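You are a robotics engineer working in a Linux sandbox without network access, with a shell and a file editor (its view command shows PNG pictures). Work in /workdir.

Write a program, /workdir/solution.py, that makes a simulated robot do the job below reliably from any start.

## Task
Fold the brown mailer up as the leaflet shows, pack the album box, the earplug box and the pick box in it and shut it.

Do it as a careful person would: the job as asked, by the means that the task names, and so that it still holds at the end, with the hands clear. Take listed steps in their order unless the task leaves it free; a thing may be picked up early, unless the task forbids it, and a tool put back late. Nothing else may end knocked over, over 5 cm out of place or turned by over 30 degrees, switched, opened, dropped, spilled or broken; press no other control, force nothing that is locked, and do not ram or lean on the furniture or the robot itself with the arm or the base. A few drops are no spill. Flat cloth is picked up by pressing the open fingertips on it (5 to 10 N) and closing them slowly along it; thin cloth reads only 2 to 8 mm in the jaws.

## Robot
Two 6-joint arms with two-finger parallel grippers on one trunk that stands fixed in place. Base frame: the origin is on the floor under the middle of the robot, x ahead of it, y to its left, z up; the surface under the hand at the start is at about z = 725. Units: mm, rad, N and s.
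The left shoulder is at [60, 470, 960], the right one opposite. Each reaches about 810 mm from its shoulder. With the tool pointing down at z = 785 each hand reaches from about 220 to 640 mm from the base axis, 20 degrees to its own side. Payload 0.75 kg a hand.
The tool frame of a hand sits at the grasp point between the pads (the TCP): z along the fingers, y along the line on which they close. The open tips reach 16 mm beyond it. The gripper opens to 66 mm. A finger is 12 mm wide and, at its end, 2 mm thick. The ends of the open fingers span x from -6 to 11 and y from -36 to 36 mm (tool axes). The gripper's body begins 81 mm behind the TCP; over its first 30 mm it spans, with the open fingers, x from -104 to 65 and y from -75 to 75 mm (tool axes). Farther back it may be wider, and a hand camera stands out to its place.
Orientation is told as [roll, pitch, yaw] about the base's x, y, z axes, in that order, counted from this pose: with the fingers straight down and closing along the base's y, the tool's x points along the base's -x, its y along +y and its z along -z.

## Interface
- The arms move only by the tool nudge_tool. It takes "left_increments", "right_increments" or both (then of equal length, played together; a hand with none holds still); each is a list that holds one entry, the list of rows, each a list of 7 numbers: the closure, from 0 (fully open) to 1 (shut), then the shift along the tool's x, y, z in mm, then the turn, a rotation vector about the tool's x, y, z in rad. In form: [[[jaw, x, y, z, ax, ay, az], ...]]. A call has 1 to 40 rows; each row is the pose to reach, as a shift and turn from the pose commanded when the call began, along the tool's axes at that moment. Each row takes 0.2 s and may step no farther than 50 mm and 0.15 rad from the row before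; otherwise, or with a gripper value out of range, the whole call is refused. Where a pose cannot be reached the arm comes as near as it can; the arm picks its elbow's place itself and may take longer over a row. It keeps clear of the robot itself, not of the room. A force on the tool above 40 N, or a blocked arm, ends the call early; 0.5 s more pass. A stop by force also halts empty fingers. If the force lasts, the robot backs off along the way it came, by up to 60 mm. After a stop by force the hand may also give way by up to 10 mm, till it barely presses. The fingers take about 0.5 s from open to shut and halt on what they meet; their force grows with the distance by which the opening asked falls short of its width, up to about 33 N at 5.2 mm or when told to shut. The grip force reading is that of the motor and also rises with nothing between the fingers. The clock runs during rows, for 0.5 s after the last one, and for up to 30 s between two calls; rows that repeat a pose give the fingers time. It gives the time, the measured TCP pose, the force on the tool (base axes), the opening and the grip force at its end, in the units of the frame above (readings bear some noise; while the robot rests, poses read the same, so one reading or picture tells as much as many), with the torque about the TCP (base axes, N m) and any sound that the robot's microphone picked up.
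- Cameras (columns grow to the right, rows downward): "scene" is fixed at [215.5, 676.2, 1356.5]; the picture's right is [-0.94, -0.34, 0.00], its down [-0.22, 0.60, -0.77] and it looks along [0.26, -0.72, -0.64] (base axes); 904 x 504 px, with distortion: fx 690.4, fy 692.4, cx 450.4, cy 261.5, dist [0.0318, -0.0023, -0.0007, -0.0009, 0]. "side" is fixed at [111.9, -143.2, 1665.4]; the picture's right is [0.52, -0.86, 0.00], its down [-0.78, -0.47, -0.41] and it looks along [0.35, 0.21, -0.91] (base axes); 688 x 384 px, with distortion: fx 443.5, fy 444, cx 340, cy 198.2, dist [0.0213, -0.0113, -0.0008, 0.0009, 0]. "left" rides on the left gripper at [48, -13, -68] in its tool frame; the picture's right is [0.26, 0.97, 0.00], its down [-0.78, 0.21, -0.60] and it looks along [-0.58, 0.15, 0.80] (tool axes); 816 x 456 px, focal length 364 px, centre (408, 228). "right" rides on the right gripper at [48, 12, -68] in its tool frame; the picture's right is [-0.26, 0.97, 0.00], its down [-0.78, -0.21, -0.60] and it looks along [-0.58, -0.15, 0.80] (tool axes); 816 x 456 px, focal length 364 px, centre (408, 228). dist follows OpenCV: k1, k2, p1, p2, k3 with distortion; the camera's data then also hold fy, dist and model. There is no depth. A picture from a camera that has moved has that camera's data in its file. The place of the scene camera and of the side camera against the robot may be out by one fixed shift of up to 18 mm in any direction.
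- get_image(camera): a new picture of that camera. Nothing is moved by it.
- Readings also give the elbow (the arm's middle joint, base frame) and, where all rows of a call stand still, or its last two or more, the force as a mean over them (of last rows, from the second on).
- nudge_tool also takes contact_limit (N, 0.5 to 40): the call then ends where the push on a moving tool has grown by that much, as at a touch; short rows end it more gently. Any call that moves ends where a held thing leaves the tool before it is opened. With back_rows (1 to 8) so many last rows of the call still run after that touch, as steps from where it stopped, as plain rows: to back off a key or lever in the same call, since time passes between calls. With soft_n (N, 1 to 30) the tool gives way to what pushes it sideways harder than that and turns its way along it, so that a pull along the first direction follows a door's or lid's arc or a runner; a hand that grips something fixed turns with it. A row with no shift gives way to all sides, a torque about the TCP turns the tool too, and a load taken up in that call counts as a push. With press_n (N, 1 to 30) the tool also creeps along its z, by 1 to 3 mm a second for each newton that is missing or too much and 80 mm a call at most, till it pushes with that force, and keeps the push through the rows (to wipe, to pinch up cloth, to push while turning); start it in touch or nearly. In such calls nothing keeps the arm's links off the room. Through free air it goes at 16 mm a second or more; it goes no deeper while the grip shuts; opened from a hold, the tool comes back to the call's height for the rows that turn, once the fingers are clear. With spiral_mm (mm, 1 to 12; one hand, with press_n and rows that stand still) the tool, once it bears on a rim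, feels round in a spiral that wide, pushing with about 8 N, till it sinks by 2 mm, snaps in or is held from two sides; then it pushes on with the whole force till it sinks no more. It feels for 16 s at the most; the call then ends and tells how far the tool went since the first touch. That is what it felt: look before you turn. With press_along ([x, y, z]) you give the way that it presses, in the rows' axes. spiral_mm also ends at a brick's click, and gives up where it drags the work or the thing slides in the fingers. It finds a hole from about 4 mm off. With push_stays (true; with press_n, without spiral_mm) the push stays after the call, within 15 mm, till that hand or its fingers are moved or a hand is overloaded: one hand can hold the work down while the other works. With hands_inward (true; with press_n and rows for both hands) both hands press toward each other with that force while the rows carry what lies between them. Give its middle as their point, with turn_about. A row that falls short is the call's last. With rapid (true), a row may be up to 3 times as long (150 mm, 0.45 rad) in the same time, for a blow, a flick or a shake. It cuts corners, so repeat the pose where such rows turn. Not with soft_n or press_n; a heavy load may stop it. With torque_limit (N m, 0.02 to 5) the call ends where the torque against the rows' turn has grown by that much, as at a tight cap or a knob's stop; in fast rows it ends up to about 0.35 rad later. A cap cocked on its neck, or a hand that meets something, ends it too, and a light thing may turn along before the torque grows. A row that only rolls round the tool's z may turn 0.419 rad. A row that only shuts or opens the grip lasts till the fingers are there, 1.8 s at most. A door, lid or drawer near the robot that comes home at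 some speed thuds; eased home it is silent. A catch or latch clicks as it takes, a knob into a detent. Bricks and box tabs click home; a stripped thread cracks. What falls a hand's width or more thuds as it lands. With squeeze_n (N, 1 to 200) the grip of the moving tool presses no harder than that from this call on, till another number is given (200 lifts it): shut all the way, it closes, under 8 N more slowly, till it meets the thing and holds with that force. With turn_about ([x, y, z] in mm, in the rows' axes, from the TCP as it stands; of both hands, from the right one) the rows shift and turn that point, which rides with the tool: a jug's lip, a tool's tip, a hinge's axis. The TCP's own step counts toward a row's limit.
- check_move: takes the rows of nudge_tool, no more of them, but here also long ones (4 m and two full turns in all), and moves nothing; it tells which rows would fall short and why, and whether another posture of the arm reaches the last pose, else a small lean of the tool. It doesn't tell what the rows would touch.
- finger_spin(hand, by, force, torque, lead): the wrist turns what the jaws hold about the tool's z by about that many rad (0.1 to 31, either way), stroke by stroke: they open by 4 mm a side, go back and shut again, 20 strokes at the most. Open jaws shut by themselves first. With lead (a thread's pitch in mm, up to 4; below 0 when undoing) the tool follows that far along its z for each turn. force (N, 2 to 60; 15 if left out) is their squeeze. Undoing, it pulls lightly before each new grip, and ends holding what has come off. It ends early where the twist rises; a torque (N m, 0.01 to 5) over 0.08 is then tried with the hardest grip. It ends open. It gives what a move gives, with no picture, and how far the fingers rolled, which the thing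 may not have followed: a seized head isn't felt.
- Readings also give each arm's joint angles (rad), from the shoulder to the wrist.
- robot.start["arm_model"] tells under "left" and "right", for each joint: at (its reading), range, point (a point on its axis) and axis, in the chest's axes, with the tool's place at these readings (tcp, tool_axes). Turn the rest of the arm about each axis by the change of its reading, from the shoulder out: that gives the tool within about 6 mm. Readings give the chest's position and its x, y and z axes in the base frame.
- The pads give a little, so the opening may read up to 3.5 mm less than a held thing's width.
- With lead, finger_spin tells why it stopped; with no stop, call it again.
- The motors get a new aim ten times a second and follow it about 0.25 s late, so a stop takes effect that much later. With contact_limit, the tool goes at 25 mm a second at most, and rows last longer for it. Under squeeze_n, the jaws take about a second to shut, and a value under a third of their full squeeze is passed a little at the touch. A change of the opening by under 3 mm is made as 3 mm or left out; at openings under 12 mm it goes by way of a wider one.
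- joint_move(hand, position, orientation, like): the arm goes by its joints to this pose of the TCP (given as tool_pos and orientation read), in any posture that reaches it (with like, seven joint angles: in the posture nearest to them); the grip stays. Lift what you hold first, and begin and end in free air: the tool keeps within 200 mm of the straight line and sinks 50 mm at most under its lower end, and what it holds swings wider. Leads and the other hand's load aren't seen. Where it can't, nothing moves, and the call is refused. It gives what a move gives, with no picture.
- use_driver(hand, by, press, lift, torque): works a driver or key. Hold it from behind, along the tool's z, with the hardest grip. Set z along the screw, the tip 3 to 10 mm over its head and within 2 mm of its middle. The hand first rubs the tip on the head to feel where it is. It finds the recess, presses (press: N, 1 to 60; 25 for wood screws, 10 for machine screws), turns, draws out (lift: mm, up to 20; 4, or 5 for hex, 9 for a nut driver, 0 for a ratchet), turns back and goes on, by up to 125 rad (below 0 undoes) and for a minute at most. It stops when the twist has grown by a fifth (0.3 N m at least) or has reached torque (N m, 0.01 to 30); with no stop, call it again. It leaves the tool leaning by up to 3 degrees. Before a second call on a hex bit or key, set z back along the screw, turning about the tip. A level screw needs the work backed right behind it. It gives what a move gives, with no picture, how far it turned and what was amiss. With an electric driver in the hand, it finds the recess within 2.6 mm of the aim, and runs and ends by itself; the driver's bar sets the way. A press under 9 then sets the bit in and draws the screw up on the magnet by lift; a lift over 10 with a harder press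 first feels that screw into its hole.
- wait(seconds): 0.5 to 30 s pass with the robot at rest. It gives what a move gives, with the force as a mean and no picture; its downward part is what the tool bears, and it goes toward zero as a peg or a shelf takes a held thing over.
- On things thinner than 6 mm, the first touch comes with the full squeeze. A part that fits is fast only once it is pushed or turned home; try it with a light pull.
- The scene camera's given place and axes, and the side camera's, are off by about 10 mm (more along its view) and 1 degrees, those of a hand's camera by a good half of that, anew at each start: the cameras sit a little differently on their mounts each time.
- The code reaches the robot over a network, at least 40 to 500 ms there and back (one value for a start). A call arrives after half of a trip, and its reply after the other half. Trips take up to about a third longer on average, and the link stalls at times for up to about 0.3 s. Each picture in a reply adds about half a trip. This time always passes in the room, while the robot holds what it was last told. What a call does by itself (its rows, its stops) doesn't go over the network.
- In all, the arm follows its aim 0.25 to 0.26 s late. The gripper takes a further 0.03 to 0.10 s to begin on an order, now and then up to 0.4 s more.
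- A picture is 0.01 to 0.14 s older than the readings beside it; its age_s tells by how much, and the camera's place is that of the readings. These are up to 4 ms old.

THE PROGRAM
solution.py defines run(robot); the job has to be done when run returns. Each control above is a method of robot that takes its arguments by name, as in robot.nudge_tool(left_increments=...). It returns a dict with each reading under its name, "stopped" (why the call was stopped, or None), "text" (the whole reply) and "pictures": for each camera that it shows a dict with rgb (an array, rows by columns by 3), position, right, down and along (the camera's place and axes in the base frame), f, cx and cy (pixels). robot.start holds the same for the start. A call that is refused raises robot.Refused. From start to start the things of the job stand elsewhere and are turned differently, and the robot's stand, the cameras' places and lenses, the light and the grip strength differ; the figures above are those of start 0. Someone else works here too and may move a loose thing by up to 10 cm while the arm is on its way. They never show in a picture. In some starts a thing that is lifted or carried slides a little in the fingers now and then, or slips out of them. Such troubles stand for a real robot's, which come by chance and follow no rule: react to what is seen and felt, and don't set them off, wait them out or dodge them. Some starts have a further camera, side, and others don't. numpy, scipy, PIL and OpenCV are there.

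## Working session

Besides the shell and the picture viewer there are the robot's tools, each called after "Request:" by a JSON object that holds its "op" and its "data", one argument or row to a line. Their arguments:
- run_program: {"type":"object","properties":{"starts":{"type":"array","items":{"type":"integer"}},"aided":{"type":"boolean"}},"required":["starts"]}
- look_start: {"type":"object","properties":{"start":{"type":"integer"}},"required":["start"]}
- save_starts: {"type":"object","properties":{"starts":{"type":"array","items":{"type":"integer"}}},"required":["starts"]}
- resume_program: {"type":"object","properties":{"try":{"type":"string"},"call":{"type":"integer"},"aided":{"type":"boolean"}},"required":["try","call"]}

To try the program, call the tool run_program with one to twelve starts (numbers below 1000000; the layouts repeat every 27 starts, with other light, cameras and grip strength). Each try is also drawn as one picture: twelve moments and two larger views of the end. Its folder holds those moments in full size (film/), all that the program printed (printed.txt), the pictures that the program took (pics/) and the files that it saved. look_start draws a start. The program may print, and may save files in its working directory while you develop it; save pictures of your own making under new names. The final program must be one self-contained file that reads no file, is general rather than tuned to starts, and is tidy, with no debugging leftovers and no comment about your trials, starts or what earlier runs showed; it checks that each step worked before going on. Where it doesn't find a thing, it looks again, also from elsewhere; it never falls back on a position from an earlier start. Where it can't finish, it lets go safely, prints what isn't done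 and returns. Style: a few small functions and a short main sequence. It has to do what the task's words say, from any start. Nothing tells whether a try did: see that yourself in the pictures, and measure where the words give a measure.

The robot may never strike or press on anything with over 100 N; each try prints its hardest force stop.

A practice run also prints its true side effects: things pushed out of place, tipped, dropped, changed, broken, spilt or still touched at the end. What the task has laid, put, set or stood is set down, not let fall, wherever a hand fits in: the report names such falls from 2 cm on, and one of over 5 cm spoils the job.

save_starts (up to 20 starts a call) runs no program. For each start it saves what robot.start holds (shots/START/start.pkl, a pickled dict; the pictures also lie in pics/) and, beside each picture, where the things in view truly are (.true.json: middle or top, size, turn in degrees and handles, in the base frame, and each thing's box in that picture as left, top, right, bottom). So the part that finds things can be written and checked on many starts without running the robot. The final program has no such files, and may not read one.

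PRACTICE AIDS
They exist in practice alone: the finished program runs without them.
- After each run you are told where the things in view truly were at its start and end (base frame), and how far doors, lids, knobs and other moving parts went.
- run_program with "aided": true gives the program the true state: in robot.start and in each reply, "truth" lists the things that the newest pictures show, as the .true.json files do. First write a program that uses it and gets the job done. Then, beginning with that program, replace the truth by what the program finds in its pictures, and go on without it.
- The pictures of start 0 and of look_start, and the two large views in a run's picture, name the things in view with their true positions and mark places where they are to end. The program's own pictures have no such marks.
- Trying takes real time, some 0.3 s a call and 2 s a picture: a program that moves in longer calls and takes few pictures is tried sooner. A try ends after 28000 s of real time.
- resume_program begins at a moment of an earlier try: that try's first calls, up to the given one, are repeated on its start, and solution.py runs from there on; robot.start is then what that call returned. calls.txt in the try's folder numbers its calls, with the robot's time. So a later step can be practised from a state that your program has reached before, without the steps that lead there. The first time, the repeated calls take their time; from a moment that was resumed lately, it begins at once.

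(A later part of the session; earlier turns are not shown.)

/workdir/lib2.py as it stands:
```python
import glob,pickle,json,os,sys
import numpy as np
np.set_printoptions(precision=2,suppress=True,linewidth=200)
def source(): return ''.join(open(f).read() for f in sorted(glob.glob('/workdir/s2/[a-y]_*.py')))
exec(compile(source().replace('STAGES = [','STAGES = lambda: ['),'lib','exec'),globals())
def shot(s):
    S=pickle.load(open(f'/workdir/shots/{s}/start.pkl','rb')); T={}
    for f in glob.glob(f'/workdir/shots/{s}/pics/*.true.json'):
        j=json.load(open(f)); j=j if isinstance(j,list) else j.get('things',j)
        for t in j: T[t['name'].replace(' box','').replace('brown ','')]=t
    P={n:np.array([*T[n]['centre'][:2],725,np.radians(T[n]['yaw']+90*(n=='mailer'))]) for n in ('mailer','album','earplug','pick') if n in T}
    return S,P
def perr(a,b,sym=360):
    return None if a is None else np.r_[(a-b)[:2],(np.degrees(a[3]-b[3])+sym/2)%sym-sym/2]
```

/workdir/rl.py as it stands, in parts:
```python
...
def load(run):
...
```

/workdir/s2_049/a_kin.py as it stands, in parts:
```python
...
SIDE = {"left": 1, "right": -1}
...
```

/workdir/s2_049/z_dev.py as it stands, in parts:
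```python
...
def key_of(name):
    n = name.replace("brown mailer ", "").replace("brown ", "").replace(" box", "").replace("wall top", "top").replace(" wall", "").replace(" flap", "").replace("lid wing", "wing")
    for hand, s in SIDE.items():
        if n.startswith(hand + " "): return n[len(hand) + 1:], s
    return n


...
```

```bash
cd /workdir && cat s2/b_model.py s2/c_motion.py s2/e_find.py
```

```text
# ---------------------------------------------------------------- the things

TABLE_Z, TABLE_HALF, CARD = 725.0, 375, 2.8
BOXES = {"earplug": (80, 48, 16), "pick": (70, 45, 16), "album": (95, 50, 16)}


def mirrored(half):
    return np.vstack([half, np.array(half)[::-1] * [1, -1]])


def panels():
    """For each panel: its parent, a point of its crease, the way that it lies from there, and its outline on the flat blank."""
    table = {
        "base": (None, (0, 0), (1, 0), mirrored([(-50.4, 83), (50.4, 83)])),
        "front": ("base", (-49, 0), (-1, 0), mirrored([(-119.5, 80), (-49, 80)])),
        "back": ("base", (49, 0), (1, 0), mirrored([(49, 80), (120, 80)])),
        "lid": ("back", (120, 0), (1, 0), mirrored([(120, 72), (214.4, 72)])),
        "tuck": ("lid", (214.4, 0), (1, 0), mirrored([(214.4, 67.4), (257, 67.4), (265.3, 65.8), (272.6, 61.1), (277.5, 53.9), (279.2, 45.3)]))}
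    halves = [
        ("front ear", "front", 80, [(-117.5, 80), (-116.4, 99.5), (-102, 124.7), (-56, 124.7), (-52, 120.7), (-52, 80)]),
        ("back ear", "back", 80, [(52, 80), (52, 120.7), (56, 124.7), (102, 124.7), (116.4, 99.5), (117.5, 80)]),
        ("wing", "lid", 72, [(122, 72), (127.5, 92.9), (133, 103), (140.9, 113.6), (150.6, 123.8), (162.7, 133.8), (186, 133.8), (207.4, 72)]),
        ("outer", "base", 83, [(-50.5, 83), (-50.5, 154.4), (50.5, 154.4), (50.5, 83)]),
        ("top", "outer", 154.4, [(-46.5, 154.4), (-46.5, 161), (46.5, 161), (46.5, 154.4)]),
        ("inner", "top", 161, [(-46.5, 161), (-43.4, 229.9), (43.4, 229.9), (46.5, 161)])]
    for side in SIDE.values():
        for name, parent, v, outline in halves:
            table[name, side] = (parent if parent in table else (parent, side), (0, v * side), (0, side), np.array(outline) * [1, side])
    return table


PANELS = panels()
OUTLINE = mirrored([(-119.5, 10), (-119.5, 80), (-117.5, 80), (-116.4, 99.5), (-102, 124.7), (-56, 124.7), (-52, 120.7), (-52, 87),
                    (-50.5, 87), (-50.5, 154.2), (-46.5, 154.2), (-43.4, 229.9), (-10, 229.9), (-8, 232.7), (8, 232.7), (10, 229.9),
                    (43.4, 229.9), (46.5, 154.2), (50.5, 154.2), (50.5, 87), (52, 87), (52, 120.7), (56, 124.7), (102, 124.7),
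                    (116.4, 99.5), (117.5, 80), (119.5, 80), (122, 71.6), (124.3, 82.8), (127.5, 92.9), (133, 103), (140.9, 113.6),
                    (150.6, 123.8), (162.7, 133.8), (186, 133.8), (207.4, 73.6), (213.7, 73.8), (214.8, 67.4), (257, 67.4),
                    (265.3, 65.8), (272.6, 61.1), (277.5, 53.9), (279.2, 45.3)])


def folded(angles, panel, points):
    """Where points of a panel of the flat blank get to when the creases have these angles (degrees)."""
    points = np.asarray(points, float)
    while panel != "base":
        parent, crease, direction, _ = PANELS[panel]
        if angles.get(panel):
            pivot = np.array([*crease, CARD / 2])
            points = (points - pivot) @ rotmat(np.radians(angles[panel]) * np.array([direction[1], -direction[0], 0])).T + pivot
        panel = parent
    return points


def face(angles, panel, point, force=0.0):
    """A point on a panel's outer face, and the push that folds the panel from there."""
    place, inside = folded(angles, panel, [(*point, 0), (*point, 1)])
    return place, force * (inside - place)


def prism(outline, height):
    return np.array([(*point, z) for z in (0, height) for point in outline], float)


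SOLIDS = {panel: prism(outline, CARD) for panel, (_, _, _, outline) in PANELS.items()}


# ---------------------------------------------------------------- motion

SAG = np.array([0, 2.25, 2.6, 15, 20, 0]) / 1000
FRICTION = np.array([4.5, 6.0, 10.5, 5.0, 5.0, 7.0]) / 1000
FRICTION_PER_LOAD = np.array([0, 0.85, 0, 0, 0, 0]) / 1000
STIFFNESS = np.array([55.0, 250.0, 220.0, 80.0, 80.0, 30.0])

# A waypoint: the place between the fingertips, the tool's axes, the opening, and the push of the fingertips.
Step = namedtuple("Step", "p R width push", defaults=[np.zeros(3)])


class Arm:
    """One arm, with a model of its errors and of its soft joints."""

    def __init__(self, body, hand):
        self.body, self.hand, self.side = body, hand, SIDE[hand]
        self.errors, self.lag, self.sense = np.zeros(14), np.zeros((2, 6)), np.zeros(6)
        self.read(body.robot.start)
        self.resync(self.width)

    def read(self, reply):
        self.q, self.width = joints_of(reply, self.hand), reply[self.hand + "_gripper_width"]

    def resync(self, width):
        self.sent, self.goal = fk(self.hand, self.q), Step(*self.pose(), width)

    def pose(self):
        p, R = true_pose(self.hand, self.q, self.errors)
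        return p + TIP * R[:, 2], R

    def joints(self, step):
        """The joint readings at which the fingertips really are at this waypoint."""
        q = ik(self.hand, step.p - TIP * step.R[:, 2], step.R)
        return q - joint_error(self.hand, q, self.errors)

    def step_at(self, q, width):
        p, R = true_pose(self.hand, q, self.errors)
        return Step(p + TIP * R[:, 2], R, width)

    def aim(self, q, sense, push):
        """The joint command that brings the soft joints to q, turning in that sense, with the fingertips pushing so."""
        load = gravity_torque(self.hand, q)
        axes, points, p, R = chain(self.hand, q)
        strain = np.cross(axes, (p + TIP * R[:, 2] - points) / 1000) @ push / STIFFNESS
        learnt = self.lag.mean(0) + sense * (self.lag[1] - self.lag[0]) / 2
        return q - SAG * load + sense * (FRICTION + FRICTION_PER_LOAD * abs(load)) + learnt + strain

    def commands(self, steps):
        """Joint commands and openings that follow these waypoints."""
        last, sense = (self.joints(self.goal), self.sense) if self.goal.push.any() else (self.q.copy(), np.zeros(6))
        out = []
        for step in steps:
            q = self.joints(step)
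            turns = abs(q - last) > 0.0012
            sense, last = np.where(turns, np.sign(q - last), sense), np.where(turns, q, last)
            out.append((self.aim(q, sense, step.push), step.width))
        self.sense, self.goal = sense, steps[-1]
        return out

    def learn(self):
        """Takes note of how far each joint stays behind after a move through free air."""
        miss = self.joints(self.goal) - self.q
        for j in np.flatnonzero(self.sense):
            self.lag[int(self.sense[j] > 0), j] += 0.3 * np.clip(miss[j], -0.006, 0.006)

    def ease(self, step):
        """How far, roughly in degrees, a waypoint is from the arm's limits and from a straight wrist."""
        q = self.joints(step)
        reach = np.linalg.norm(UPPER_ARM) + FOREARM - np.linalg.norm(step.p - (TIP + HAND) * step.R[:, 2] - shoulder(self.hand))
        return min(reach, np.degrees(min(q[4] - 0.1, *(q - JOINT_RANGE[:, 0]), *(JOINT_RANGE[:, 1] - q))))

    def move(self, path, speed=100, **options):
        self.body.move({self: path}, speed, **options)

    def travel(self, step, speed=220):
        self.body.travel({self: step}, speed)


def blend(a, b, t):
    return Step(a.p + t * (b.p - a.p), a.R @ rotmat(t * rotvec(a.R.T @ b.R)), a.width + t * (b.width - a.width), a.push + t * (b.push - a.push))


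def span(a, b):
    return max(np.linalg.norm(b.p - a.p), 330 * np.linalg.norm(rotvec(a.R.T @ b.R)), abs(b.width - a.width) / 2, np.linalg.norm(b.push - a.push), 0.01)


def timed(paths, speed):
    """Cuts paths with equally many waypoints into rows that are played together, easing in and out."""
    spans = np.max([[span(a, b) for a, b in zip(path, path[1:])] for path in paths], axis=0)
    marks = np.r_[0, np.cumsum(spans)]
    stride, done, stops = speed / 5, 0.0, []
    while done < marks[-1]:
        done += min(stride, max(0.6 * (marks[-1] - done), 2.0), max(1.5 * done, 0.5 * stride))
        stops.append(done)
    parts = np.interp(stops, marks, np.arange(len(marks)))
    index = np.minimum(parts.astype(int), len(spans) - 1)
    return [[blend(path[i], path[i + 1], part - i) for part, i in zip(parts, index)] for path in paths]


class Body:
    """Both arms, and what is known of the things on the table."""

    def __init__(self, robot):
        self.robot, self.heard = robot, ""
        self.left, self.right = self.arms = [Arm(self, hand) for hand in SIDE]
        self.mailer, self.angles, self.fast, self.boxes, self.table = None, {}, set(), {}, None
        self.cameras = {name: None for name in robot.start["pictures"] if name not in SIDE}

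    def take(self, reply):
        for arm in self.arms:
            arm.read(reply)
        self.heard = reply.get("heard") or ""
        return reply

    def send(self, commands, **options):
        for first in range(0, len(next(iter(commands.values()))), 40):
            rows = {arm.hand + "_increments": [[]] for arm in commands}
            for arm, command in commands.items():
                p0, R0 = arm.sent
                for q, width in command[first:first + 40]:
                    arm.sent = p, R = fk(arm.hand, q)
                    row = [np.clip(1 - width / 66, 0, 1), *(R0.T @ (p - p0)), *rotvec(R0.T @ R)]
                    rows[arm.hand + "_increments"][0].append([round(float(x), 5) for x in row])
            reply = self.take(self.robot.nudge_tool(**rows, **options))
            stopped = reply["stopped"] or next((key for key in reply if "out of reach" in key), None)
            if stopped:
                for arm in commands:
                    arm.resync(arm.goal.width)
                raise Stopped(stopped)

    def move(self, paths, speed=100, free=False, hold=0, rest=True, **options):
        """Moves each arm through its waypoints. Free moves touch nothing; with rest, the joints' friction is let off at the end."""
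        count = max(map(len, paths.values()))
        rows = timed([[arm.goal, *path, *path[-1:] * (count - len(path))] for arm, path in paths.items()], speed)
        commands = {}
        for arm, steps in zip(paths, rows):
            commands[arm] = arm.commands(steps + steps[-1:] * (1 + hold))
            if rest:
                commands[arm].append((arm.aim(arm.joints(arm.goal), arm.sense / 2, arm.goal.push), arm.goal.width))
        self.send(commands, **options)
        if free:
            for arm in paths:
                arm.learn()

    def travel(self, goals, speed=220):
        """Takes hands through free air to these waypoints, by their joints."""
        paths = {arm: [arm.step_at(q, goal.width) for q in np.linspace(arm.joints(arm.goal), arm.joints(goal), 13)[1:-1]] + [goal]
                 for arm, goal in goals.items()}
        self.move(paths, speed, free=True)

    def jump(self, arm, step):
        """Goes to a waypoint in free air; from then on the commanded pose is known exactly."""
        arm.sent, arm.goal = fk(arm.hand, arm.aim(arm.joints(step), 0, step.push)), step
        angles = Rotation.from_matrix(arm.sent[1] @ DOWN).as_euler("xyz")
        self.take(self.robot.joint_move(hand=arm.hand, position=arm.sent[0].tolist(), orientation=angles.tolist()))


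# ---------------------------------------------------------------- finding things

def box_outline(name):
    return mirrored([(-1, 1), (1, 1)]) * BOXES[name][:2] / 2


def on_plan(pose, outline):
    """The cells of the plan that an outline covers."""
    corners = (placed(pose, np.c_[outline, np.zeros(len(outline))])[:, :2] - PLAN[0, 0, :2]) / CELL
    return cv2.fillPoly(np.zeros(PLAN.shape[:2], np.uint8), [np.round(corners[:, ::-1] * 8).astype(np.int32)], 1, shift=3)


def spot(views, name, region=1):
    """The rough pose of the flat blank or of a box, or None where it is not seen."""
    outline, height = (OUTLINE, CARD) if name == "mailer" else (box_outline(name), BOXES[name][2])
    thing = np.max([view.from_above(view.likeness(name), height) for view in views], axis=0) * region
    table = np.max([view.from_above(view.table, height) for view in views], axis=0)
    evidence = (thing - 0.5 * table * (1 - thing)).astype(np.float32)
    size, best = int(np.linalg.norm(outline, axis=1).max() / CELL) + 1, (0.25, None)
    for yaw in np.radians(np.arange(-180, 180, 4) if name == "mailer" else np.arange(-90, 90, 5)):
        corners = outline @ rz(yaw)[:2, :2].T / CELL + size
        shape = cv2.fillPoly(np.zeros((2 * size + 1,) * 2, np.float32), [np.round(corners[:, ::-1] * 8).astype(np.int32)], 1, shift=3)
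        score = cv2.filter2D(evidence, -1, shape / shape.sum(), borderType=cv2.BORDER_CONSTANT)
        if score.max() > best[0]:
            best = score.max(), np.array([*PLAN[np.unravel_index(score.argmax(), score.shape)], yaw])
    return best[1]


def table_middle(views):
    """The y of the table's middle; each edge is judged only from above the table, where nothing under it shows."""
    y, covered = PLAN[0, :, 1], 0
    for view in views:
        top = np.max([view.table, *(view.likeness(name) * (view.light > 0.45) for name in TINTS)], axis=0)
        covered = np.maximum(covered, view.from_above(top) * ((y - view.c[1]) * np.sign(y) > -80))
    share = (covered[(abs(PLAN[:, 0, 0] - 370) < 100)] > 0.5).mean(0)
    return max(y[abs(y) < 200], key=lambda middle: share @ np.interp(abs(y - middle) - TABLE_HALF, (-2, 2, 40, 42), (1, -1, -1, 0)))


# ---------------------------------------------------------------- fitting a shape to its outline in the pictures

def silhouette(view, solids):
    mask = np.zeros(view.hue.shape, np.uint8)
    for solid in solids:
        cv2.fillConvexPoly(mask, cv2.convexHull(np.int32(view.project(solid) * 8)), 1, shift=3)
    return mask


def covered(views, solids):
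    """How many pixels of the thing these prisms cover, and how many of its background."""
    return sum(view.evidence[silhouette(view, solids) > 0].sum(0) for view in views)


def edge_samples(solids):
    """Points along all edges of the prisms, each as two corners' numbers and its share of the way between them."""
    first, samples = 0, []
    for solid in solids:
        n = len(solid) // 2
        for i, j in [pair for k in range(n) for pair in ((k, (k + 1) % n), (n + k, n + (k + 1) % n), (k, n + k))]:
            count = int(np.linalg.norm(solid[i] - solid[j]) / 5)
            samples += [(first + i, first + j, (k + 0.5) / count) for k in range(count)]
        first += len(solid)
    i, j, t = np.array(samples).T
    return i.astype(int), j.astype(int), t[:, None]


def points_at(solids, samples, ahead=0.0):
    corners, (i, j, t) = np.vstack(solids), samples
    return corners[i] + (t + ahead) * (corners[j] - corners[i])


def outline_in(view, solids, samples, reach):
    """Finds the thing's outline within reach (mm) of that of the prisms: the samples' numbers, the normals and the places."""
    points, mask = points_at(solids, samples), silhouette(view, solids).astype(np.float32)
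    pixels = view.project(points)
    along = view.project(points_at(solids, samples, 0.02)) - pixels
    normal = along[:, ::-1] * [-1, 1] / (np.linalg.norm(along, axis=1)[:, None] + 1e-9)
    outward = np.diff(view.sample(mask, pixels[:, None] + normal[:, None] * [[1.5], [-1.5]]))
    depth = (points - view.c) @ view.R[2]
    index = np.flatnonzero((abs(outward[:, 0]) > 0.9) & view.sees(pixels) & (depth > 20))
    if not len(index):
        return index, normal[index], pixels[index]
    pixels, normal, radius = pixels[index], (normal * np.sign(outward))[index], np.maximum(reach * view.focal[0] / depth[index, None], 2)
    steps = np.arange(-int(radius.max()) - 4, int(radius.max()) + 5)
    profile = view.sample(view.evidence, pixels[:, None] + steps[:, None] * normal[:, None]) @ np.float32([1, -1])
    inside, outside = profile[:, :-7] + profile[:, 1:-6] + profile[:, 2:-5], profile[:, 5:-2] + profile[:, 6:-1] + profile[:, 7:]
    before, after, steps = profile[:, 3:-4], profile[:, 4:-3], steps[3:-4]
    score = np.minimum(inside, -outside) * (before > 0) * (after <= 0) * np.exp(-0.5 * (steps / radius) ** 2) * (abs(steps) <= radius + 1)
    i, j = np.arange(len(index)), score.argmax(1)
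    found = pixels + normal * (steps[j] + before[i, j] / np.maximum(before - after, 1e-3)[i, j])[:, None]
    good = score[i, j] > 0.9
    return index[good], normal[good], found[good]


def fit(views, name, shape, guess, spread, trials=()):
    """Fits a shape, a function from parameters to prisms, to a thing; returns the parameters and the share of it that agrees.

    Each of the trials is a list of changes of the parameters, of which the one that covers the thing best is taken first.
    """
    for view in views:
        view.focus(name)
    x, samples = np.array(guess, float), edge_samples(shape(guess))
    for changes in trials:
        x = max(x + changes, key=lambda y: covered(views, shape(y)) @ [1, -1] - 45 * np.linalg.norm((y - guess) / spread))
    guess = x
    for reach in (14, 8, 4, 2.5):
        solids, scale = shape(x), reach / 2.5
        outlines = [outline_in(view, solids, samples, reach) for view in views]

        def misses(y):
            points = points_at(shape(y), samples)
            miss = np.concatenate([((view.project(points[index]) - found) * normal).sum(1) for view, (index, normal, found) in zip(views, outlines)])
            return np.r_[(y - guess) / spread, 0.7 * np.sign(miss) * np.sqrt(np.log1p((miss / scale) ** 2))]
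        x = least_squares(misses, x, x_scale=spread, max_nfev=8).x
    thing, background = covered(views, shape(x))
    return x, thing / (thing + background + 50)


def varied(count, index, changes):
    return np.outer(changes, np.eye(count)[index])


def table_pose(x):
    return np.array([x[0], x[1], TABLE_Z, np.radians(x[2])])


def box_solid(name):
    return prism(box_outline(name), BOXES[name][2])


def fit_box(views, name, pose):
    """The exact pose of a box that lies at about this pose, or None."""
    trials = [varied(3, 2, range(-90, 90, 15)), varied(3, 0, range(-24, 25, 6)), varied(3, 1, range(-24, 25, 6))] * 2
    x, share = fit(views, name, lambda x: [placed(table_pose(x), box_solid(name))], [*pose[:2], np.degrees(pose[3])], np.array([30, 30, 90]), trials)
    return table_pose(x) if share > 0.5 else None


def fit_mailer(body, views, creases, wide=False):
    """Fits the mailer's pose and its loose creases, trying all angles for those named; returns the share of it that agrees."""
    free = [crease for crease in PANELS if crease in creases or crease in body.angles and crease not in body.fast]

    def shape(x):
        angles = {**body.angles, **dict(zip(free, x[3:]))}
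        return [placed(table_pose(x), folded(angles, panel, solid)) for panel, solid in SOLIDS.items()]
    guess = np.array([*body.mailer[:2], np.degrees(body.mailer[3]), *(body.angles.get(crease, 0) for crease in free)])
    trials = [varied(len(guess), 3 + free.index(crease), range(-96, 97, 8)) for crease in creases]
    if wide:
        shifts = np.pad(np.mgrid[-90:91:30, -90:91:30, -30:31:15].reshape(3, -1).T, ((0, 0), (0, len(free))))
        trials = [shifts, *trials, shifts / 4, *trials]
    x, share = fit(views, "mailer", shape, guess, np.r_[10, 10, 4, [10] * len(free)] * (5 if wide else 1), trials)
    return share, table_pose(x), dict(zip(free, x[3:]))


def inspect(body, lookers, creases=()):
    """Looks where the mailer is and how its creases stand."""
    views = look_round(body, *lookers)
    fits = [fit_mailer(body, views, creases)]
    if fits[0][0] < 0.95:
        fits.append(fit_mailer(body, views, creases, wide=True))
    share, pose, angles = max(fits, key=lambda found: found[0])
    if share < 0.91:
        raise Failed("the mailer does not look as it should")
    body.mailer = pose
    body.angles.update(angles)
```

```bash
cd /workdir && cat st.py ear.py tr.py; ls runs | tail -30
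```

```text
# st.py regex RUN... : trace lines of the calls whose 'where' matches
import sys,re,io,contextlib
pat=sys.argv[1]; only=sys.argv[2].split(',') if sys.argv[2]!='-' else None; runs=sys.argv[3:]; sys.argv=sys.argv[:1]
import tr,glob
from rl import *
tr.ONLY=only
for run in [d.split('/')[-1] for r in runs for d in sorted(glob.glob('/workdir/runs/'+r+'*'))]:
    L=load(run); ids={i for i,(n,k,r) in enumerate(L) if re.search(pat,r.get('where',''))}
    b=io.StringIO()
    with contextlib.redirect_stdout(b): tr.trace(run,0,9999)
    print(run)
    for l in b.getvalue().split('\n'):
        if l and int(l.split()[0]) in ids: print(' ',l)
# refits the inspects that follow fold_ear; also with the prior set as if the op had been done when it had not
from rl import *
import multiprocessing as mp
def one(d):
    L=load(d.split('/')[-1]); o=[]
    for i,c in notes(L,'inspect'):
        w=L[c['first']-1][2].get('where','')
        if 'fold_ears' not in w or len(c['args'][0])!=1: continue
        b=body_at(L,c['before']); V=views_of(L,b,c['first'],i); cr=list(c['args'][1]) if len(c['args'])>1 else []
        s=SIDE[c['args'][0][0]]; tag=''
        if not cr: cr=[('front ear',s),('back ear',s)]; tag='!'; b.angles.update({k:75 for k in cr})
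        share,pose,ang=fit_mailer(b,list(V.values()),cr)
        for k in cr: o.append(f"{tag}{short(k)}={round(c['truth'][k]['now'])}/{round(ang[k])}")
        o.append(f's{share:.2f}')
    return d[-8:]+' '+' '.join(o)
if __name__=='__main__':
    for l in mp.Pool(2).map(one,[d for r in sys.argv[1:] for d in sorted(glob.glob('/workdir/runs/'+r+'*'))]): print(l)
# tr.py run first last : per call, where, fingertips in the mailer's true frame, force, creases
from rl import *
def trace(run,a,b):
    L=load(run); T={}; E=None
    for i,(n,k,r) in enumerate(L):
        for t in r.get('truth') or []: T[key_of(t['name'])]=dict(t,call=i)
        for tag,c in r.get('notes',[]):
            st=c.get('after') or c.get('state'); E={h:st['arms'][h]['errors'] for h in SIDE}; off=st.get('offset',np.zeros(4))
        if not a<=i<=b or n=='get_image': continue
        o=f"{i} {r.get('where','').split('/')[-1][:11]} "
        if 'mailer' in T and E is not None:
            M=tpose(T,'mailer')+off
            for h in SIDE:
                if h+'_increments' not in k and k.get('hand')!=h: continue
                p,R=true_pose(h,joints_of(r['reading'],h),E[h]); w=r['reading'][h+'_gripper_width']; p=p+16*R[:,2]+4*R[:,0]
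                tips=[rz(M[3]).T@(p+f*SIDE[h]*w/2*R[:,1]-M[:3]) for f in ((1,-1) if w>3 else (0,))]
                o+=h[0]+''.join('(%.0f,%.0f,%.1f)'%tuple(t) for t in tips)+'F(%.0f,%.0f,%.0f) '%tuple(r['reading'][h+'_contact_force'])
            m=T['mailer']; o+=f"|{'' if m['call']==i else '~'}M{m['centre'][0]:.0f},{m['centre'][1]:.0f},{m['yaw']+90:.0f}"+(f" t{m['tilt']:.0f}" if m.get('tilt',0)>1 else '')+' '
        o+=' '.join(f"{short(k)}={t['now']:.0f}" for k,t in T.items() if 'now' in t and t['call']==i and abs(t['now'])>1.5 and (not ONLY or any(x in short(k) for x in ONLY)))
        print(o+(' STOP' if r.get('stopped') else '')+(' '+r['heard'] if r.get('heard') else ''))
ONLY=sys.argv[4].split(',') if len(sys.argv)>4 else None
if __name__=='__main__': trace(sys.argv[1],int(sys.argv[2]),int(sys.argv[3]))
048_start1
048_start11
048_start16
048_start21
048_start25
048_start4
048_start7
048_start9
049_start0
049_start10
049_start12
049_start13
049_start14
049_start2
049_start3
049_start5
049_start6
049_start8
050_start10
050_start12
050_start15
050_start17
050_start18
050_start19
050_start20
050_start22
050_start23
050_start24
050_start26
050_start6
```

```bash
cd /workdir && python3 st.py 'fold_ears/.*fold_ear$' 'front,fe' 050_start10 050_start12 050_start17 | cut -c1-170
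```

```text
050_start10
  261 fold_ear l(-86,90,33.4)F(-2,1,1) |M376,2,0 Rfe=-13 front=90 Lfe=-6
  262 fold_ear l(-26,53,33.4)F(-1,2,2) |M376,2,0 Rfe=-13 front=90 Lfe=154
  263 fold_ear l(-21,212,86.9)F(1,-0,-4) |M376,2,0 Rfe=-13 front=90 Lfe=87
  269 fold_ear l(93,94,23.7)F(-0,2,2) |M376,2,0 Rfe=-13 front=90 Lfe=87
  270 fold_ear l(35,53,31.0)F(-4,4,4) |M376,2,0 Rfe=-13 front=90 Lfe=87
  271 fold_ear l(22,210,84.9)F(2,-1,-3) |M376,2,0 Rfe=-13 front=90 Lfe=87
  291 fold_ear r(-85,-92,32.8)F(-2,-2,1) |M376,2,0 Rfe=-13 front=89 Lfe=87
  292 fold_ear r(-56,-78,24.2)F(-6,-17,4) |M391,22,12 Rfe=10 front=93 Lfe=87
  293 fold_ear r(-42,-220,88.5)F(3,1,-4) |M384,12,3 Rfe=8 front=90 Lfe=87
  299 fold_ear r(96,-96,24.1)F(0,-3,1) |M383,11,2 front=90 Lfe=87
  300 fold_ear r(35,-49,31.1)F(-4,-3,2) |M382,9,1 Rfe=8 front=90 Lfe=87
  301 fold_ear r(30,-209,84.5)F(3,0,-2) |M382,9,1 Rfe=8 front=90 Lfe=87
050_start12
  260 fold_ear l(-87,93,33.9)F(-1,2,0) |M373,-4,-1 Rfe=-14 front=89 Lfe=-7
  261 fold_ear l(-57,77,25.0)F(-4,14,4) |M387,-23,-14 Rfe=-14 front=95 Lfe=4
  262 fold_ear l(-38,220,88.7)F(3,-1,-4) |M381,-12,-3 Rfe=-14 front=91 Lfe=2
  267 fold_ear l(92,98,25.0)F(-4,5,3) |M379,-11,-3 Rfe=-14 front=90
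  268 fold_ear l(33,51,30.6)F(-4,4,3) |M378,-10,-2 Rfe=-14 front=91 Lfe=2
  269 fold_ear l(26,211,84.7)F(2,-1,-2) |M378,-10,-2 Rfe=-14 front=90
  286 fold_ear r(-88,-89,33.2)F(-2,-1,-0) |M374,-2,-1 Rfe=-13 front=87 Lfe=2
  287 fold_ear r(-61,-54,29.3)F(-6,-5,2) |M384,14,9 Rfe=6 front=93 Lfe=2
  288 fold_ear r(-42,-215,88.6)F(1,2,-3) |M380,6,2 front=90 Lfe=2
  293 fold_ear r(94,-98,25.6)F(-2,-5,3) |M379,5,2 front=90 Lfe=2
  294 fold_ear r(33,-49,29.8)F(-5,-3,3) |M378,4,1 front=90 Lfe=2
  295 fold_ear r(23,-208,84.0)F(-1,-0,-2) |M378,4,1 front=90 Lfe=2
050_start17
  345 fold_ear l(-86,93,33.0)F(-2,2,1) |M384,-6,0 Lfe=-6 Rfe=-13 front=90
  346 fold_ear l(-28,53,34.7)F(-1,2,3) |M384,-7,-1 Lfe=150 Rfe=-13 front=90
  347 fold_ear l(-24,213,88.0)F(2,-1,-4) |M384,-7,-1 Lfe=85 Rfe=-13 front=90
  353 fold_ear l(91,97,25.5)F(-3,3,4) |M384,-7,-1 Lfe=85 Rfe=-13 front=90
  354 fold_ear l(32,52,31.0)F(-4,3,3) |M384,-7,-1 Lfe=85 Rfe=-13 front=90
  355 fold_ear l(21,213,84.4)F(1,0,-1) |M384,-8,-1 Lfe=85 Rfe=-13 front=90
  375 fold_ear r(-88,-90,33.9)F(-1,-2,2) |M384,-2,0 Lfe=85 Rfe=-13 front=90
  376 fold_ear r(-30,-55,33.7)F(-1,-4,2) |M386,-1,0 Lfe=85 Rfe=153 front=90
  377 fold_ear r(-29,-213,88.3)F(3,1,-3) |M386,-1,0 Lfe=85 Rfe=87 front=90
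  383 fold_ear r(95,-98,26.1)F(2,-3,3) |M386,-1,0 Lfe=85 Rfe=87 front=90
  384 fold_ear r(33,-53,30.5)F(-4,-4,3) |M385,-1,0 Lfe=85 Rfe=87 front=90
  385 fold_ear r(21,-212,83.3)F(2,2,-1) |M385,-1,0 Lfe=85 Rfe=87 front=90
```

```bash
cd /workdir && python3 ear.py 050 049
```

```text
_start10 !Lfe=-6/-6 !Lbe=-29/-28 s0.98 Lfe=87/75 s0.98 Lbe=82/82 s0.98 !Rfe=-13/-13 !Rbe=-29/-29 s0.99 Rfe=8/75 s0.99 Rbe=82/83 s0.99
_start12 !Lfe=-7/-7 !Lbe=-31/-30 s0.98 Lfe=2/75 s0.98 Lbe=84/84 s0.98 !Rfe=-13/-13 !Rbe=-29/-30 s0.99 Rfe=1/75 s0.99 Rbe=81/82 s0.99
_start15 !Lfe=-10/-10 !Lbe=-33/-32 s0.98 Lfe=86/76 s0.98 Lbe=85/83 s0.98 !Rfe=-16/-16 !Rbe=-32/-31 s0.98 Rfe=87/74 s0.98 Rbe=82/75 s0.97
_start17 !Lfe=-6/-6 !Lbe=-32/-32 s0.98 Lfe=85/75 s0.98 Lbe=82/81 s0.99 !Rfe=-13/-14 !Rbe=-32/-31 s0.99 Rfe=87/75 s0.99 Rbe=78/78 s0.98
_start18 !Lfe=-8/-8 !Lbe=-30/-29 s0.98 Lfe=86/75 s0.98 Lbe=82/81 s0.99 !Rfe=-14/-14 !Rbe=-28/-30 s0.99 Rfe=86/75 s0.98 Rbe=79/81 s0.99
_start19 !Lfe=-6/-6 !Lbe=-32/-32 s0.98 Lfe=87/75 s0.98 Lbe=84/75 s0.98 !Rfe=-14/-14 !Rbe=-31/-33 s0.98 Rfe=87/75 s0.98 Rbe=79/81 s0.98
_start20 !Lfe=-5/-5 !Lbe=-30/-29 s0.98 Lfe=86/75 s0.98 Lbe=82/79 s0.98 !Rfe=-12/-12 !Rbe=-29/-30 s0.98 Rfe=85/75 s0.98 Rbe=80/81 s0.99
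_start22 !Lfe=-3/-3 !Lbe=-28/-27 s0.98 Lfe=3/75 s0.98 Lbe=83/84 s0.98 !Rfe=-9/-9 !Rbe=-26/-25 s0.99 Rfe=87/78 s0.98 Rbe=81/35 s0.99
_start23 !Lfe=-5/-5 !Lbe=-33/-32 s0.98 Lfe=87/75 s0.98 Lbe=83/83 s0.98 !Rfe=-12/-12 !Rbe=-31/-30 s0.98 Rfe=1/75 s0.98 Rbe=79/82 s0.98
_start24 !Lfe=-3/-2 !Lbe=-33/-33 s0.98 Lfe=85/75 s0.98 Lbe=84/83 s0.98 !Rfe=-10/-10 !Rbe=-32/-29 s0.98 Rfe=87/84 s0.98 Rbe=80/28 s0.98
_start26 !Lfe=-8/-8 !Lbe=-30/-31 s0.98 Lfe=87/75 s0.98 Lbe=77/78 s0.98 !Rfe=-14/-14 !Rbe=-30/-30 s0.99 Rfe=86/75 s0.99 Rbe=80/39 s0.99
0_start6 !Lfe=-6/-6 !Lbe=-32/-31 s0.98 Lfe=86/75 s0.98 Lbe=82/83 s0.98 !Rfe=-13/-12 !Rbe=-31/-31 s0.99 Rfe=1/75 s0.98 Rbe=81/83 s0.99
9_start0 !Lfe=-33/-33 !Lbe=-22/-24 s0.98 Lfe=87/75 s0.98 Lbe=79/78 s0.98 !Rfe=-33/-33 !Rbe=-23/-25 s0.98 Rfe=86/75 s0.98 Rbe=80/75 s0.98
_start10 !Lfe=-3/-2 !Lbe=-20/-20 s0.98 Lbe=78/79 s0.99 !Rfe=-9/-9 !Rbe=-20/-20 s0.99 Rfe=86/75 s0.99 Rbe=81/81 s0.99
_start12 !Lfe=-3/-3 !Lbe=-22/-21 s0.97 Lbe=82/83 s0.97 !Rfe=-8/-8 !Rbe=-22/-24 s0.98 Rfe=86/75 s0.98 Rbe=77/82 s0.98
_start13 !Lfe=-34/-34 !Lbe=-23/-25 s0.97 Lfe=85/75 s0.97 Lbe=82/74 s0.97 !Rfe=-34/-31 !Rbe=-24/-28 s0.97 Rfe=86/75 s0.97 Rbe=80/31 s0.97 Rbe=84/33 s0.97 !Lfe=85/75 !Lbe=82/75 s0.97 !Rfe=86/75 !Rbe=84/87 s0.97 Rbe=86/87 s0.97
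_start14 !Lfe=-3/75 !Lbe=-24/-24 s0.99 Lfe=86/75 s0.98 Lbe=81/81 s0.98 !Lfe=86/75 !Lbe=81/81 s0.98 !Rfe=-8/-8 !Rbe=-22/-23 s0.98 Rfe=86/74 s0.98 Rbe=77/27 s0.98 Rbe=81/74 s0.98
9_start2 !Lfe=-28/-28 !Lbe=-22/-22 s0.98 Lfe=86/75 s0.99 Lbe=82/81 s0.99 !Rfe=-28/-29 !Rbe=-21/-23 s0.99 Rfe=87/73 s0.99 Rbe=78/77 s0.99
9_start3 !Lfe=-31/-31 !Lbe=-26/-27 s0.97 Lfe=86/75 s0.98 Lbe=79/80 s0.98 !Rfe=-31/-31 !Rbe=-25/-25 s0.98 Rfe=84/75 s0.99 Rbe=80/75 s0.98
9_start5 !Lfe=-32/-32 !Lbe=-22/-23 s0.98 Lfe=85/75 s0.98 Lbe=81/83 s0.98 !Rfe=-32/-32 !Rbe=-22/-23 s0.98 Rfe=86/74 s0.99 Rbe=79/78 s0.98
9_start6 
9_start8 !Lfe=-3/-3 !Lbe=-23/-23 s0.98 Lfe=86/78 s0.98 Lbe=82/83 s0.97 !Rfe=-8/-8 !Rbe=-23/-22 s0.98 Rfe=86/89 s0.98 Rbe=78/75 s0.98
```

```bash
cd /workdir && cat > ear2.py <<'E'
from rl import *
for run in [d.split('/')[-1] for r in sys.argv[1:] for d in sorted(glob.glob('/workdir/runs/'+r+'*'))]:
    L=load(run); T={}; k=0
    for i,(n,kw,r) in enumerate(L):
        for t in r.get('truth') or []: T[key_of(t['name'])]=dict(t,call=i)
        w=r.get('where','')
        if w.endswith('fold_ear') and 'fold_ears' in w and n=='nudge_tool':
            hand=[h for h in SIDE if h+'_increments' in kw][0]; rows=len(kw[hand+'_increments'][0])
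            if rows>=25 and T['front ear',SIDE[hand]]['call']==i:
                s=SIDE[hand]
                m=T['mailer']
                print(run,i,hand[0],rows,'fe=%.0f be=%.0f front=%.1f outer=%.1f top=%.1f inner=%.1f'%tuple(T[c]['now'] for c in [('front ear',s),('back ear',s),'front',('outer',s),('top',s),('inner',s)]),'tilt',m.get('tilt'),'z',m['centre'][2],'F',r['reading'][hand+'_contact_force'])
E
python3 ear2.py 050_start10 050_start12 050_start17 050_start22 050_start23 050_start6 049_start8 049_start0
```

```text
050_start10 262 l 28 fe=154 be=-29 front=90.5 outer=0.3 top=0.3 inner=0.4 tilt 0 z 727.0 F [-0.9, 2.2, 2.5]
050_start10 270 l 32 fe=87 be=146 front=90.3 outer=0.0 top=0.3 inner=0.4 tilt 0 z 727.0 F [-4.1, 4.4, 4.0]
050_start10 292 r 28 fe=10 be=-29 front=92.9 outer=0.0 top=1.0 inner=-0.0 tilt 0 z 726.0 F [-6.5, -17.3, 4.1]
050_start10 300 r 32 fe=8 be=147 front=90.1 outer=0.0 top=0.9 inner=-0.1 tilt 0 z 726.0 F [-4.0, -3.2, 2.4]
050_start12 261 l 28 fe=4 be=-31 front=95.4 outer=0.0 top=0.3 inner=0.4 tilt 0 z 726.0 F [-4.3, 14.3, 3.6]
050_start12 268 l 32 fe=2 be=151 front=90.6 outer=0.0 top=0.3 inner=0.4 tilt 0 z 727.0 F [-4.0, 3.7, 2.8]
050_start12 287 r 28 fe=6 be=-29 front=93.1 outer=0.0 top=0.8 inner=-0.0 tilt 0 z 726.0 F [-5.6, -5.4, 1.5]
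050_start12 294 r 32 fe=1 be=145 front=89.6 outer=0.0 top=0.8 inner=-0.0 tilt 0 z 726.0 F [-4.7, -3.4, 3.1]
050_start17 346 l 28 fe=150 be=-32 front=89.8 outer=0.3 top=0.3 inner=0.4 tilt 0 z 727.0 F [-0.7, 2.1, 2.9]
050_start17 354 l 32 fe=85 be=146 front=90.0 outer=0.3 top=0.3 inner=0.4 tilt 0 z 727.0 F [-4.5, 3.3, 3.3]
050_start17 376 r 28 fe=153 be=-32 front=89.5 outer=0.2 top=0.9 inner=-0.1 tilt 0 z 726.0 F [-0.8, -4.0, 2.3]
050_start17 384 r 32 fe=87 be=139 front=89.8 outer=0.2 top=0.8 inner=-0.1 tilt 0 z 726.0 F [-4.3, -3.7, 2.8]
050_start22 226 l 28 fe=4 be=-28 front=94.4 outer=0.0 top=0.7 inner=0.7 tilt 0 z 726.0 F [-4.0, 15.7, 5.0]
050_start22 234 l 32 fe=3 be=149 front=90.2 outer=0.0 top=0.6 inner=0.7 tilt 0 z 727.0 F [-5.0, 2.7, 3.0]
050_start22 256 r 28 fe=153 be=-26 front=89.8 outer=0.0 top=0.9 inner=-0.0 tilt 0 z 726.0 F [-1.7, -5.2, 3.3]
050_start22 264 r 32 fe=87 be=145 front=90.2 outer=0.0 top=0.8 inner=-0.0 tilt 0 z 726.0 F [-4.3, -3.2, 3.2]
050_start23 251 l 28 fe=153 be=-33 front=90.0 outer=0.0 top=0.5 inner=0.5 tilt 0 z 727.0 F [-0.7, 3.2, 1.4]
050_start23 259 l 32 fe=87 be=147 front=90.5 outer=0.0 top=0.4 inner=0.5 tilt 0 z 727.0 F [-4.1, 3.0, 3.1]
050_start23 281 r 28 fe=6 be=-31 front=92.8 outer=0.0 top=0.9 inner=-0.1 tilt 0 z 726.0 F [-4.1, -3.6, 4.2]
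050_start23 289 r 32 fe=1 be=140 front=90.0 outer=0.0 top=0.8 inner=-0.1 tilt 0 z 726.0 F [-3.9, -3.0, 4.5]
050_start6 308 l 28 fe=152 be=-32 front=90.9 outer=0.4 top=0.8 inner=0.4 tilt 0 z 727.0 F [-1.0, 5.2, 2.7]
050_start6 316 l 32 fe=86 be=147 front=90.8 outer=0.0 top=0.8 inner=0.3 tilt 0 z 727.0 F [-3.0, 3.4, 2.6]
050_start6 338 r 28 fe=4 be=-30 front=92.9 outer=0.0 top=1.0 inner=-0.0 tilt 0 z 726.0 F [-4.5, -17.5, 8.4]
050_start6 346 r 32 fe=1 be=144 front=89.9 outer=0.0 top=0.9 inner=-0.1 tilt 0 z 726.0 F [-1.4, -3.6, 3.7]
049_start8 270 l 28 fe=152 be=-23 front=91.7 outer=0.0 top=0.6 inner=0.4 tilt 0 z 726.0 F [0.0, 4.6, 3.2]
049_start8 278 l 32 fe=86 be=147 front=91.6 outer=0.0 top=0.6 inner=0.4 tilt 0 z 727.0 F [-4.1, 2.8, 2.9]
049_start8 300 r 28 fe=152 be=-23 front=90.9 outer=0.1 top=1.0 inner=-0.0 tilt 0 z 727.0 F [-0.7, -4.5, 2.8]
049_start8 308 r 32 fe=86 be=140 front=91.3 outer=0.1 top=0.9 inner=-0.0 tilt 0 z 726.0 F [-1.3, -1.7, 3.2]
049_start0 275 l 28 fe=154 be=-22 front=90.3 outer=0.1 top=0.7 inner=0.7 tilt 0 z 727.0 F [-0.6, 3.9, 2.8]
049_start0 283 l 32 fe=87 be=141 front=90.3 outer=0.0 top=0.7 inner=0.7 tilt 0 z 727.0 F [-3.4, 2.8, 2.4]
049_start0 305 r 28 fe=154 be=-23 front=90.3 outer=0.1 top=1.1 inner=-0.0 tilt 0 z 727.0 F [-1.5, -3.0, 2.9]
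049_start0 313 r 32 fe=86 be=144 front=90.4 outer=0.1 top=1.0 inner=-0.1 tilt 0 z 726.0 F [-4.3, -4.3, 3.7]
```

```bash
cd /workdir && cat rl.py vw.py; ls runs/050_start12 runs/050_start12/pics | head -60
```

```text
# loads a dev run: log with picture files, views with the state at that time
import lib2
from lib2 import *
_z=open('/workdir/s2/z_dev.py').read(); exec(_z[:_z.index('def noted(')],globals())
def load(run):
    d=sorted(glob.glob(f'/workdir/runs/{run}*'))[0]; L=pickle.load(open(d+'/log.pkl','rb')); by={}
    for f in sorted(glob.glob(d+'/pics/*.png')): by.setdefault(f[:-4].split('_')[-1],[]).append(f)
    last={}
    for n,k,r in L:
        if 'left_tool_pos' in r: last=r
        r['reading']=last
    for n,k,r in L[::-1]:
        for c,p in r.get('pictures',{}).items():
            if by.get(c): p['file']=by[c].pop()
    return L
def notes(L,tag): return [(i,c) for i,(n,k,r) in enumerate(L) for t,c in r.get('notes',[]) if t==tag]
class Stub:
    def __init__(s,L): s.start=dict(L[0][2])
def body_at(L,state):
    b=Body(Stub(L)); restore(b,pickle.loads(pickle.dumps(state))); return b
def views_of(L,b,first,last):
    V={}
    for n,k,r in L[first:last+1]:
        if n=='get_image':
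            c=k['camera']; p=dict(r['pictures'][c]); p['rgb']=cv2.imread(p['file'])[:,:,::-1].copy()
            arm={'left':b.left,'right':b.right}.get(c)
            if arm: arm.read(r['reading'])
            v=View(p,arm,b.cameras.get(c)); v.rgb=p['rgb']; v.name=c; V.setdefault(c,v)
    return V
def draw(v,solids,colour=(0,0,255),im=None):
    im=v.rgb[:,:,::-1].copy() if im is None else im
    for s in solids:
        P=np.int32(v.project(s)*8); n=len(P)//2
        cv2.polylines(im,[P[:n],P[n:]] if n<5 and np.linalg.norm(s[0]-s[n])>5 else [P[:n]],True,colour,1,cv2.LINE_AA,3)
    return im
def evid(v): return np.uint8(np.dstack([v.evidence[...,1]*255,v.evidence[...,0]*200,v.evidence[...,0]*255]))
def grid(ims,cols,name,w=600):
    ims=[cv2.resize(i,(w,w*456//816),interpolation=cv2.INTER_AREA) for i in ims]; ims+=[ims[0]*0]*(-len(ims)%cols)
    cv2.imwrite('/workdir/pics/'+name+'.png',np.vstack([np.hstack(ims[i:i+cols]) for i in range(0,len(ims),cols)]))
def tpose(t,name):
    m=t[name]; return np.array([*m['centre'][:2],725,np.radians((m['yaw']+90*(name=='mailer')+180)%360-180)])
# vw.py RUN:call ... : views of an inspect with the fitted model and the evidence
from rl import *
ims=[]
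for a in sys.argv[1:]:
    run,i=a.split(':'); i=int(i); L=load(run); c=[c for t,c in L[i][2]['notes'] if t=='inspect'][0]
    b=body_at(L,c['after']); V=views_of(L,b,c['first'],i)
    for v in V.values():
        v.focus('mailer'); S=[placed(b.mailer,folded(b.angles,p,s)) for p,s in SOLIDS.items()]
        ims+=[draw(v,S),draw(v,S,(255,255,255),evid(v))]
grid(ims,2,'vw',640)
runs/050_start12:
calls.txt
film
film.png
log.pkl
pics
printed.txt
solution.py

runs/050_start12/pics:
000_left.json
000_left.png
000_right.json
000_right.png
000_scene.json
000_scene.png
000_side.json
000_side.png
003_scene.json
003_scene.png
004_side.json
004_side.png
005_left.json
005_left.png
006_right.json
006_right.png
009_left.json
009_left.png
011_left.json
011_left.png
014_left.json
014_left.png
016_left.json
016_left.png
019_left.json
019_left.png
021_left.json
021_left.png
026_right.json
026_right.png
028_right.json
028_right.png
031_right.json
031_right.png
033_right.json
033_right.png
036_right.json
036_right.png
038_right.json
038_right.png
049_left.json
049_left.png
050_right.json
050_right.png
053_scene.json
053_scene.png
054_side.json
054_side.png
056_side.json
056_side.png
```

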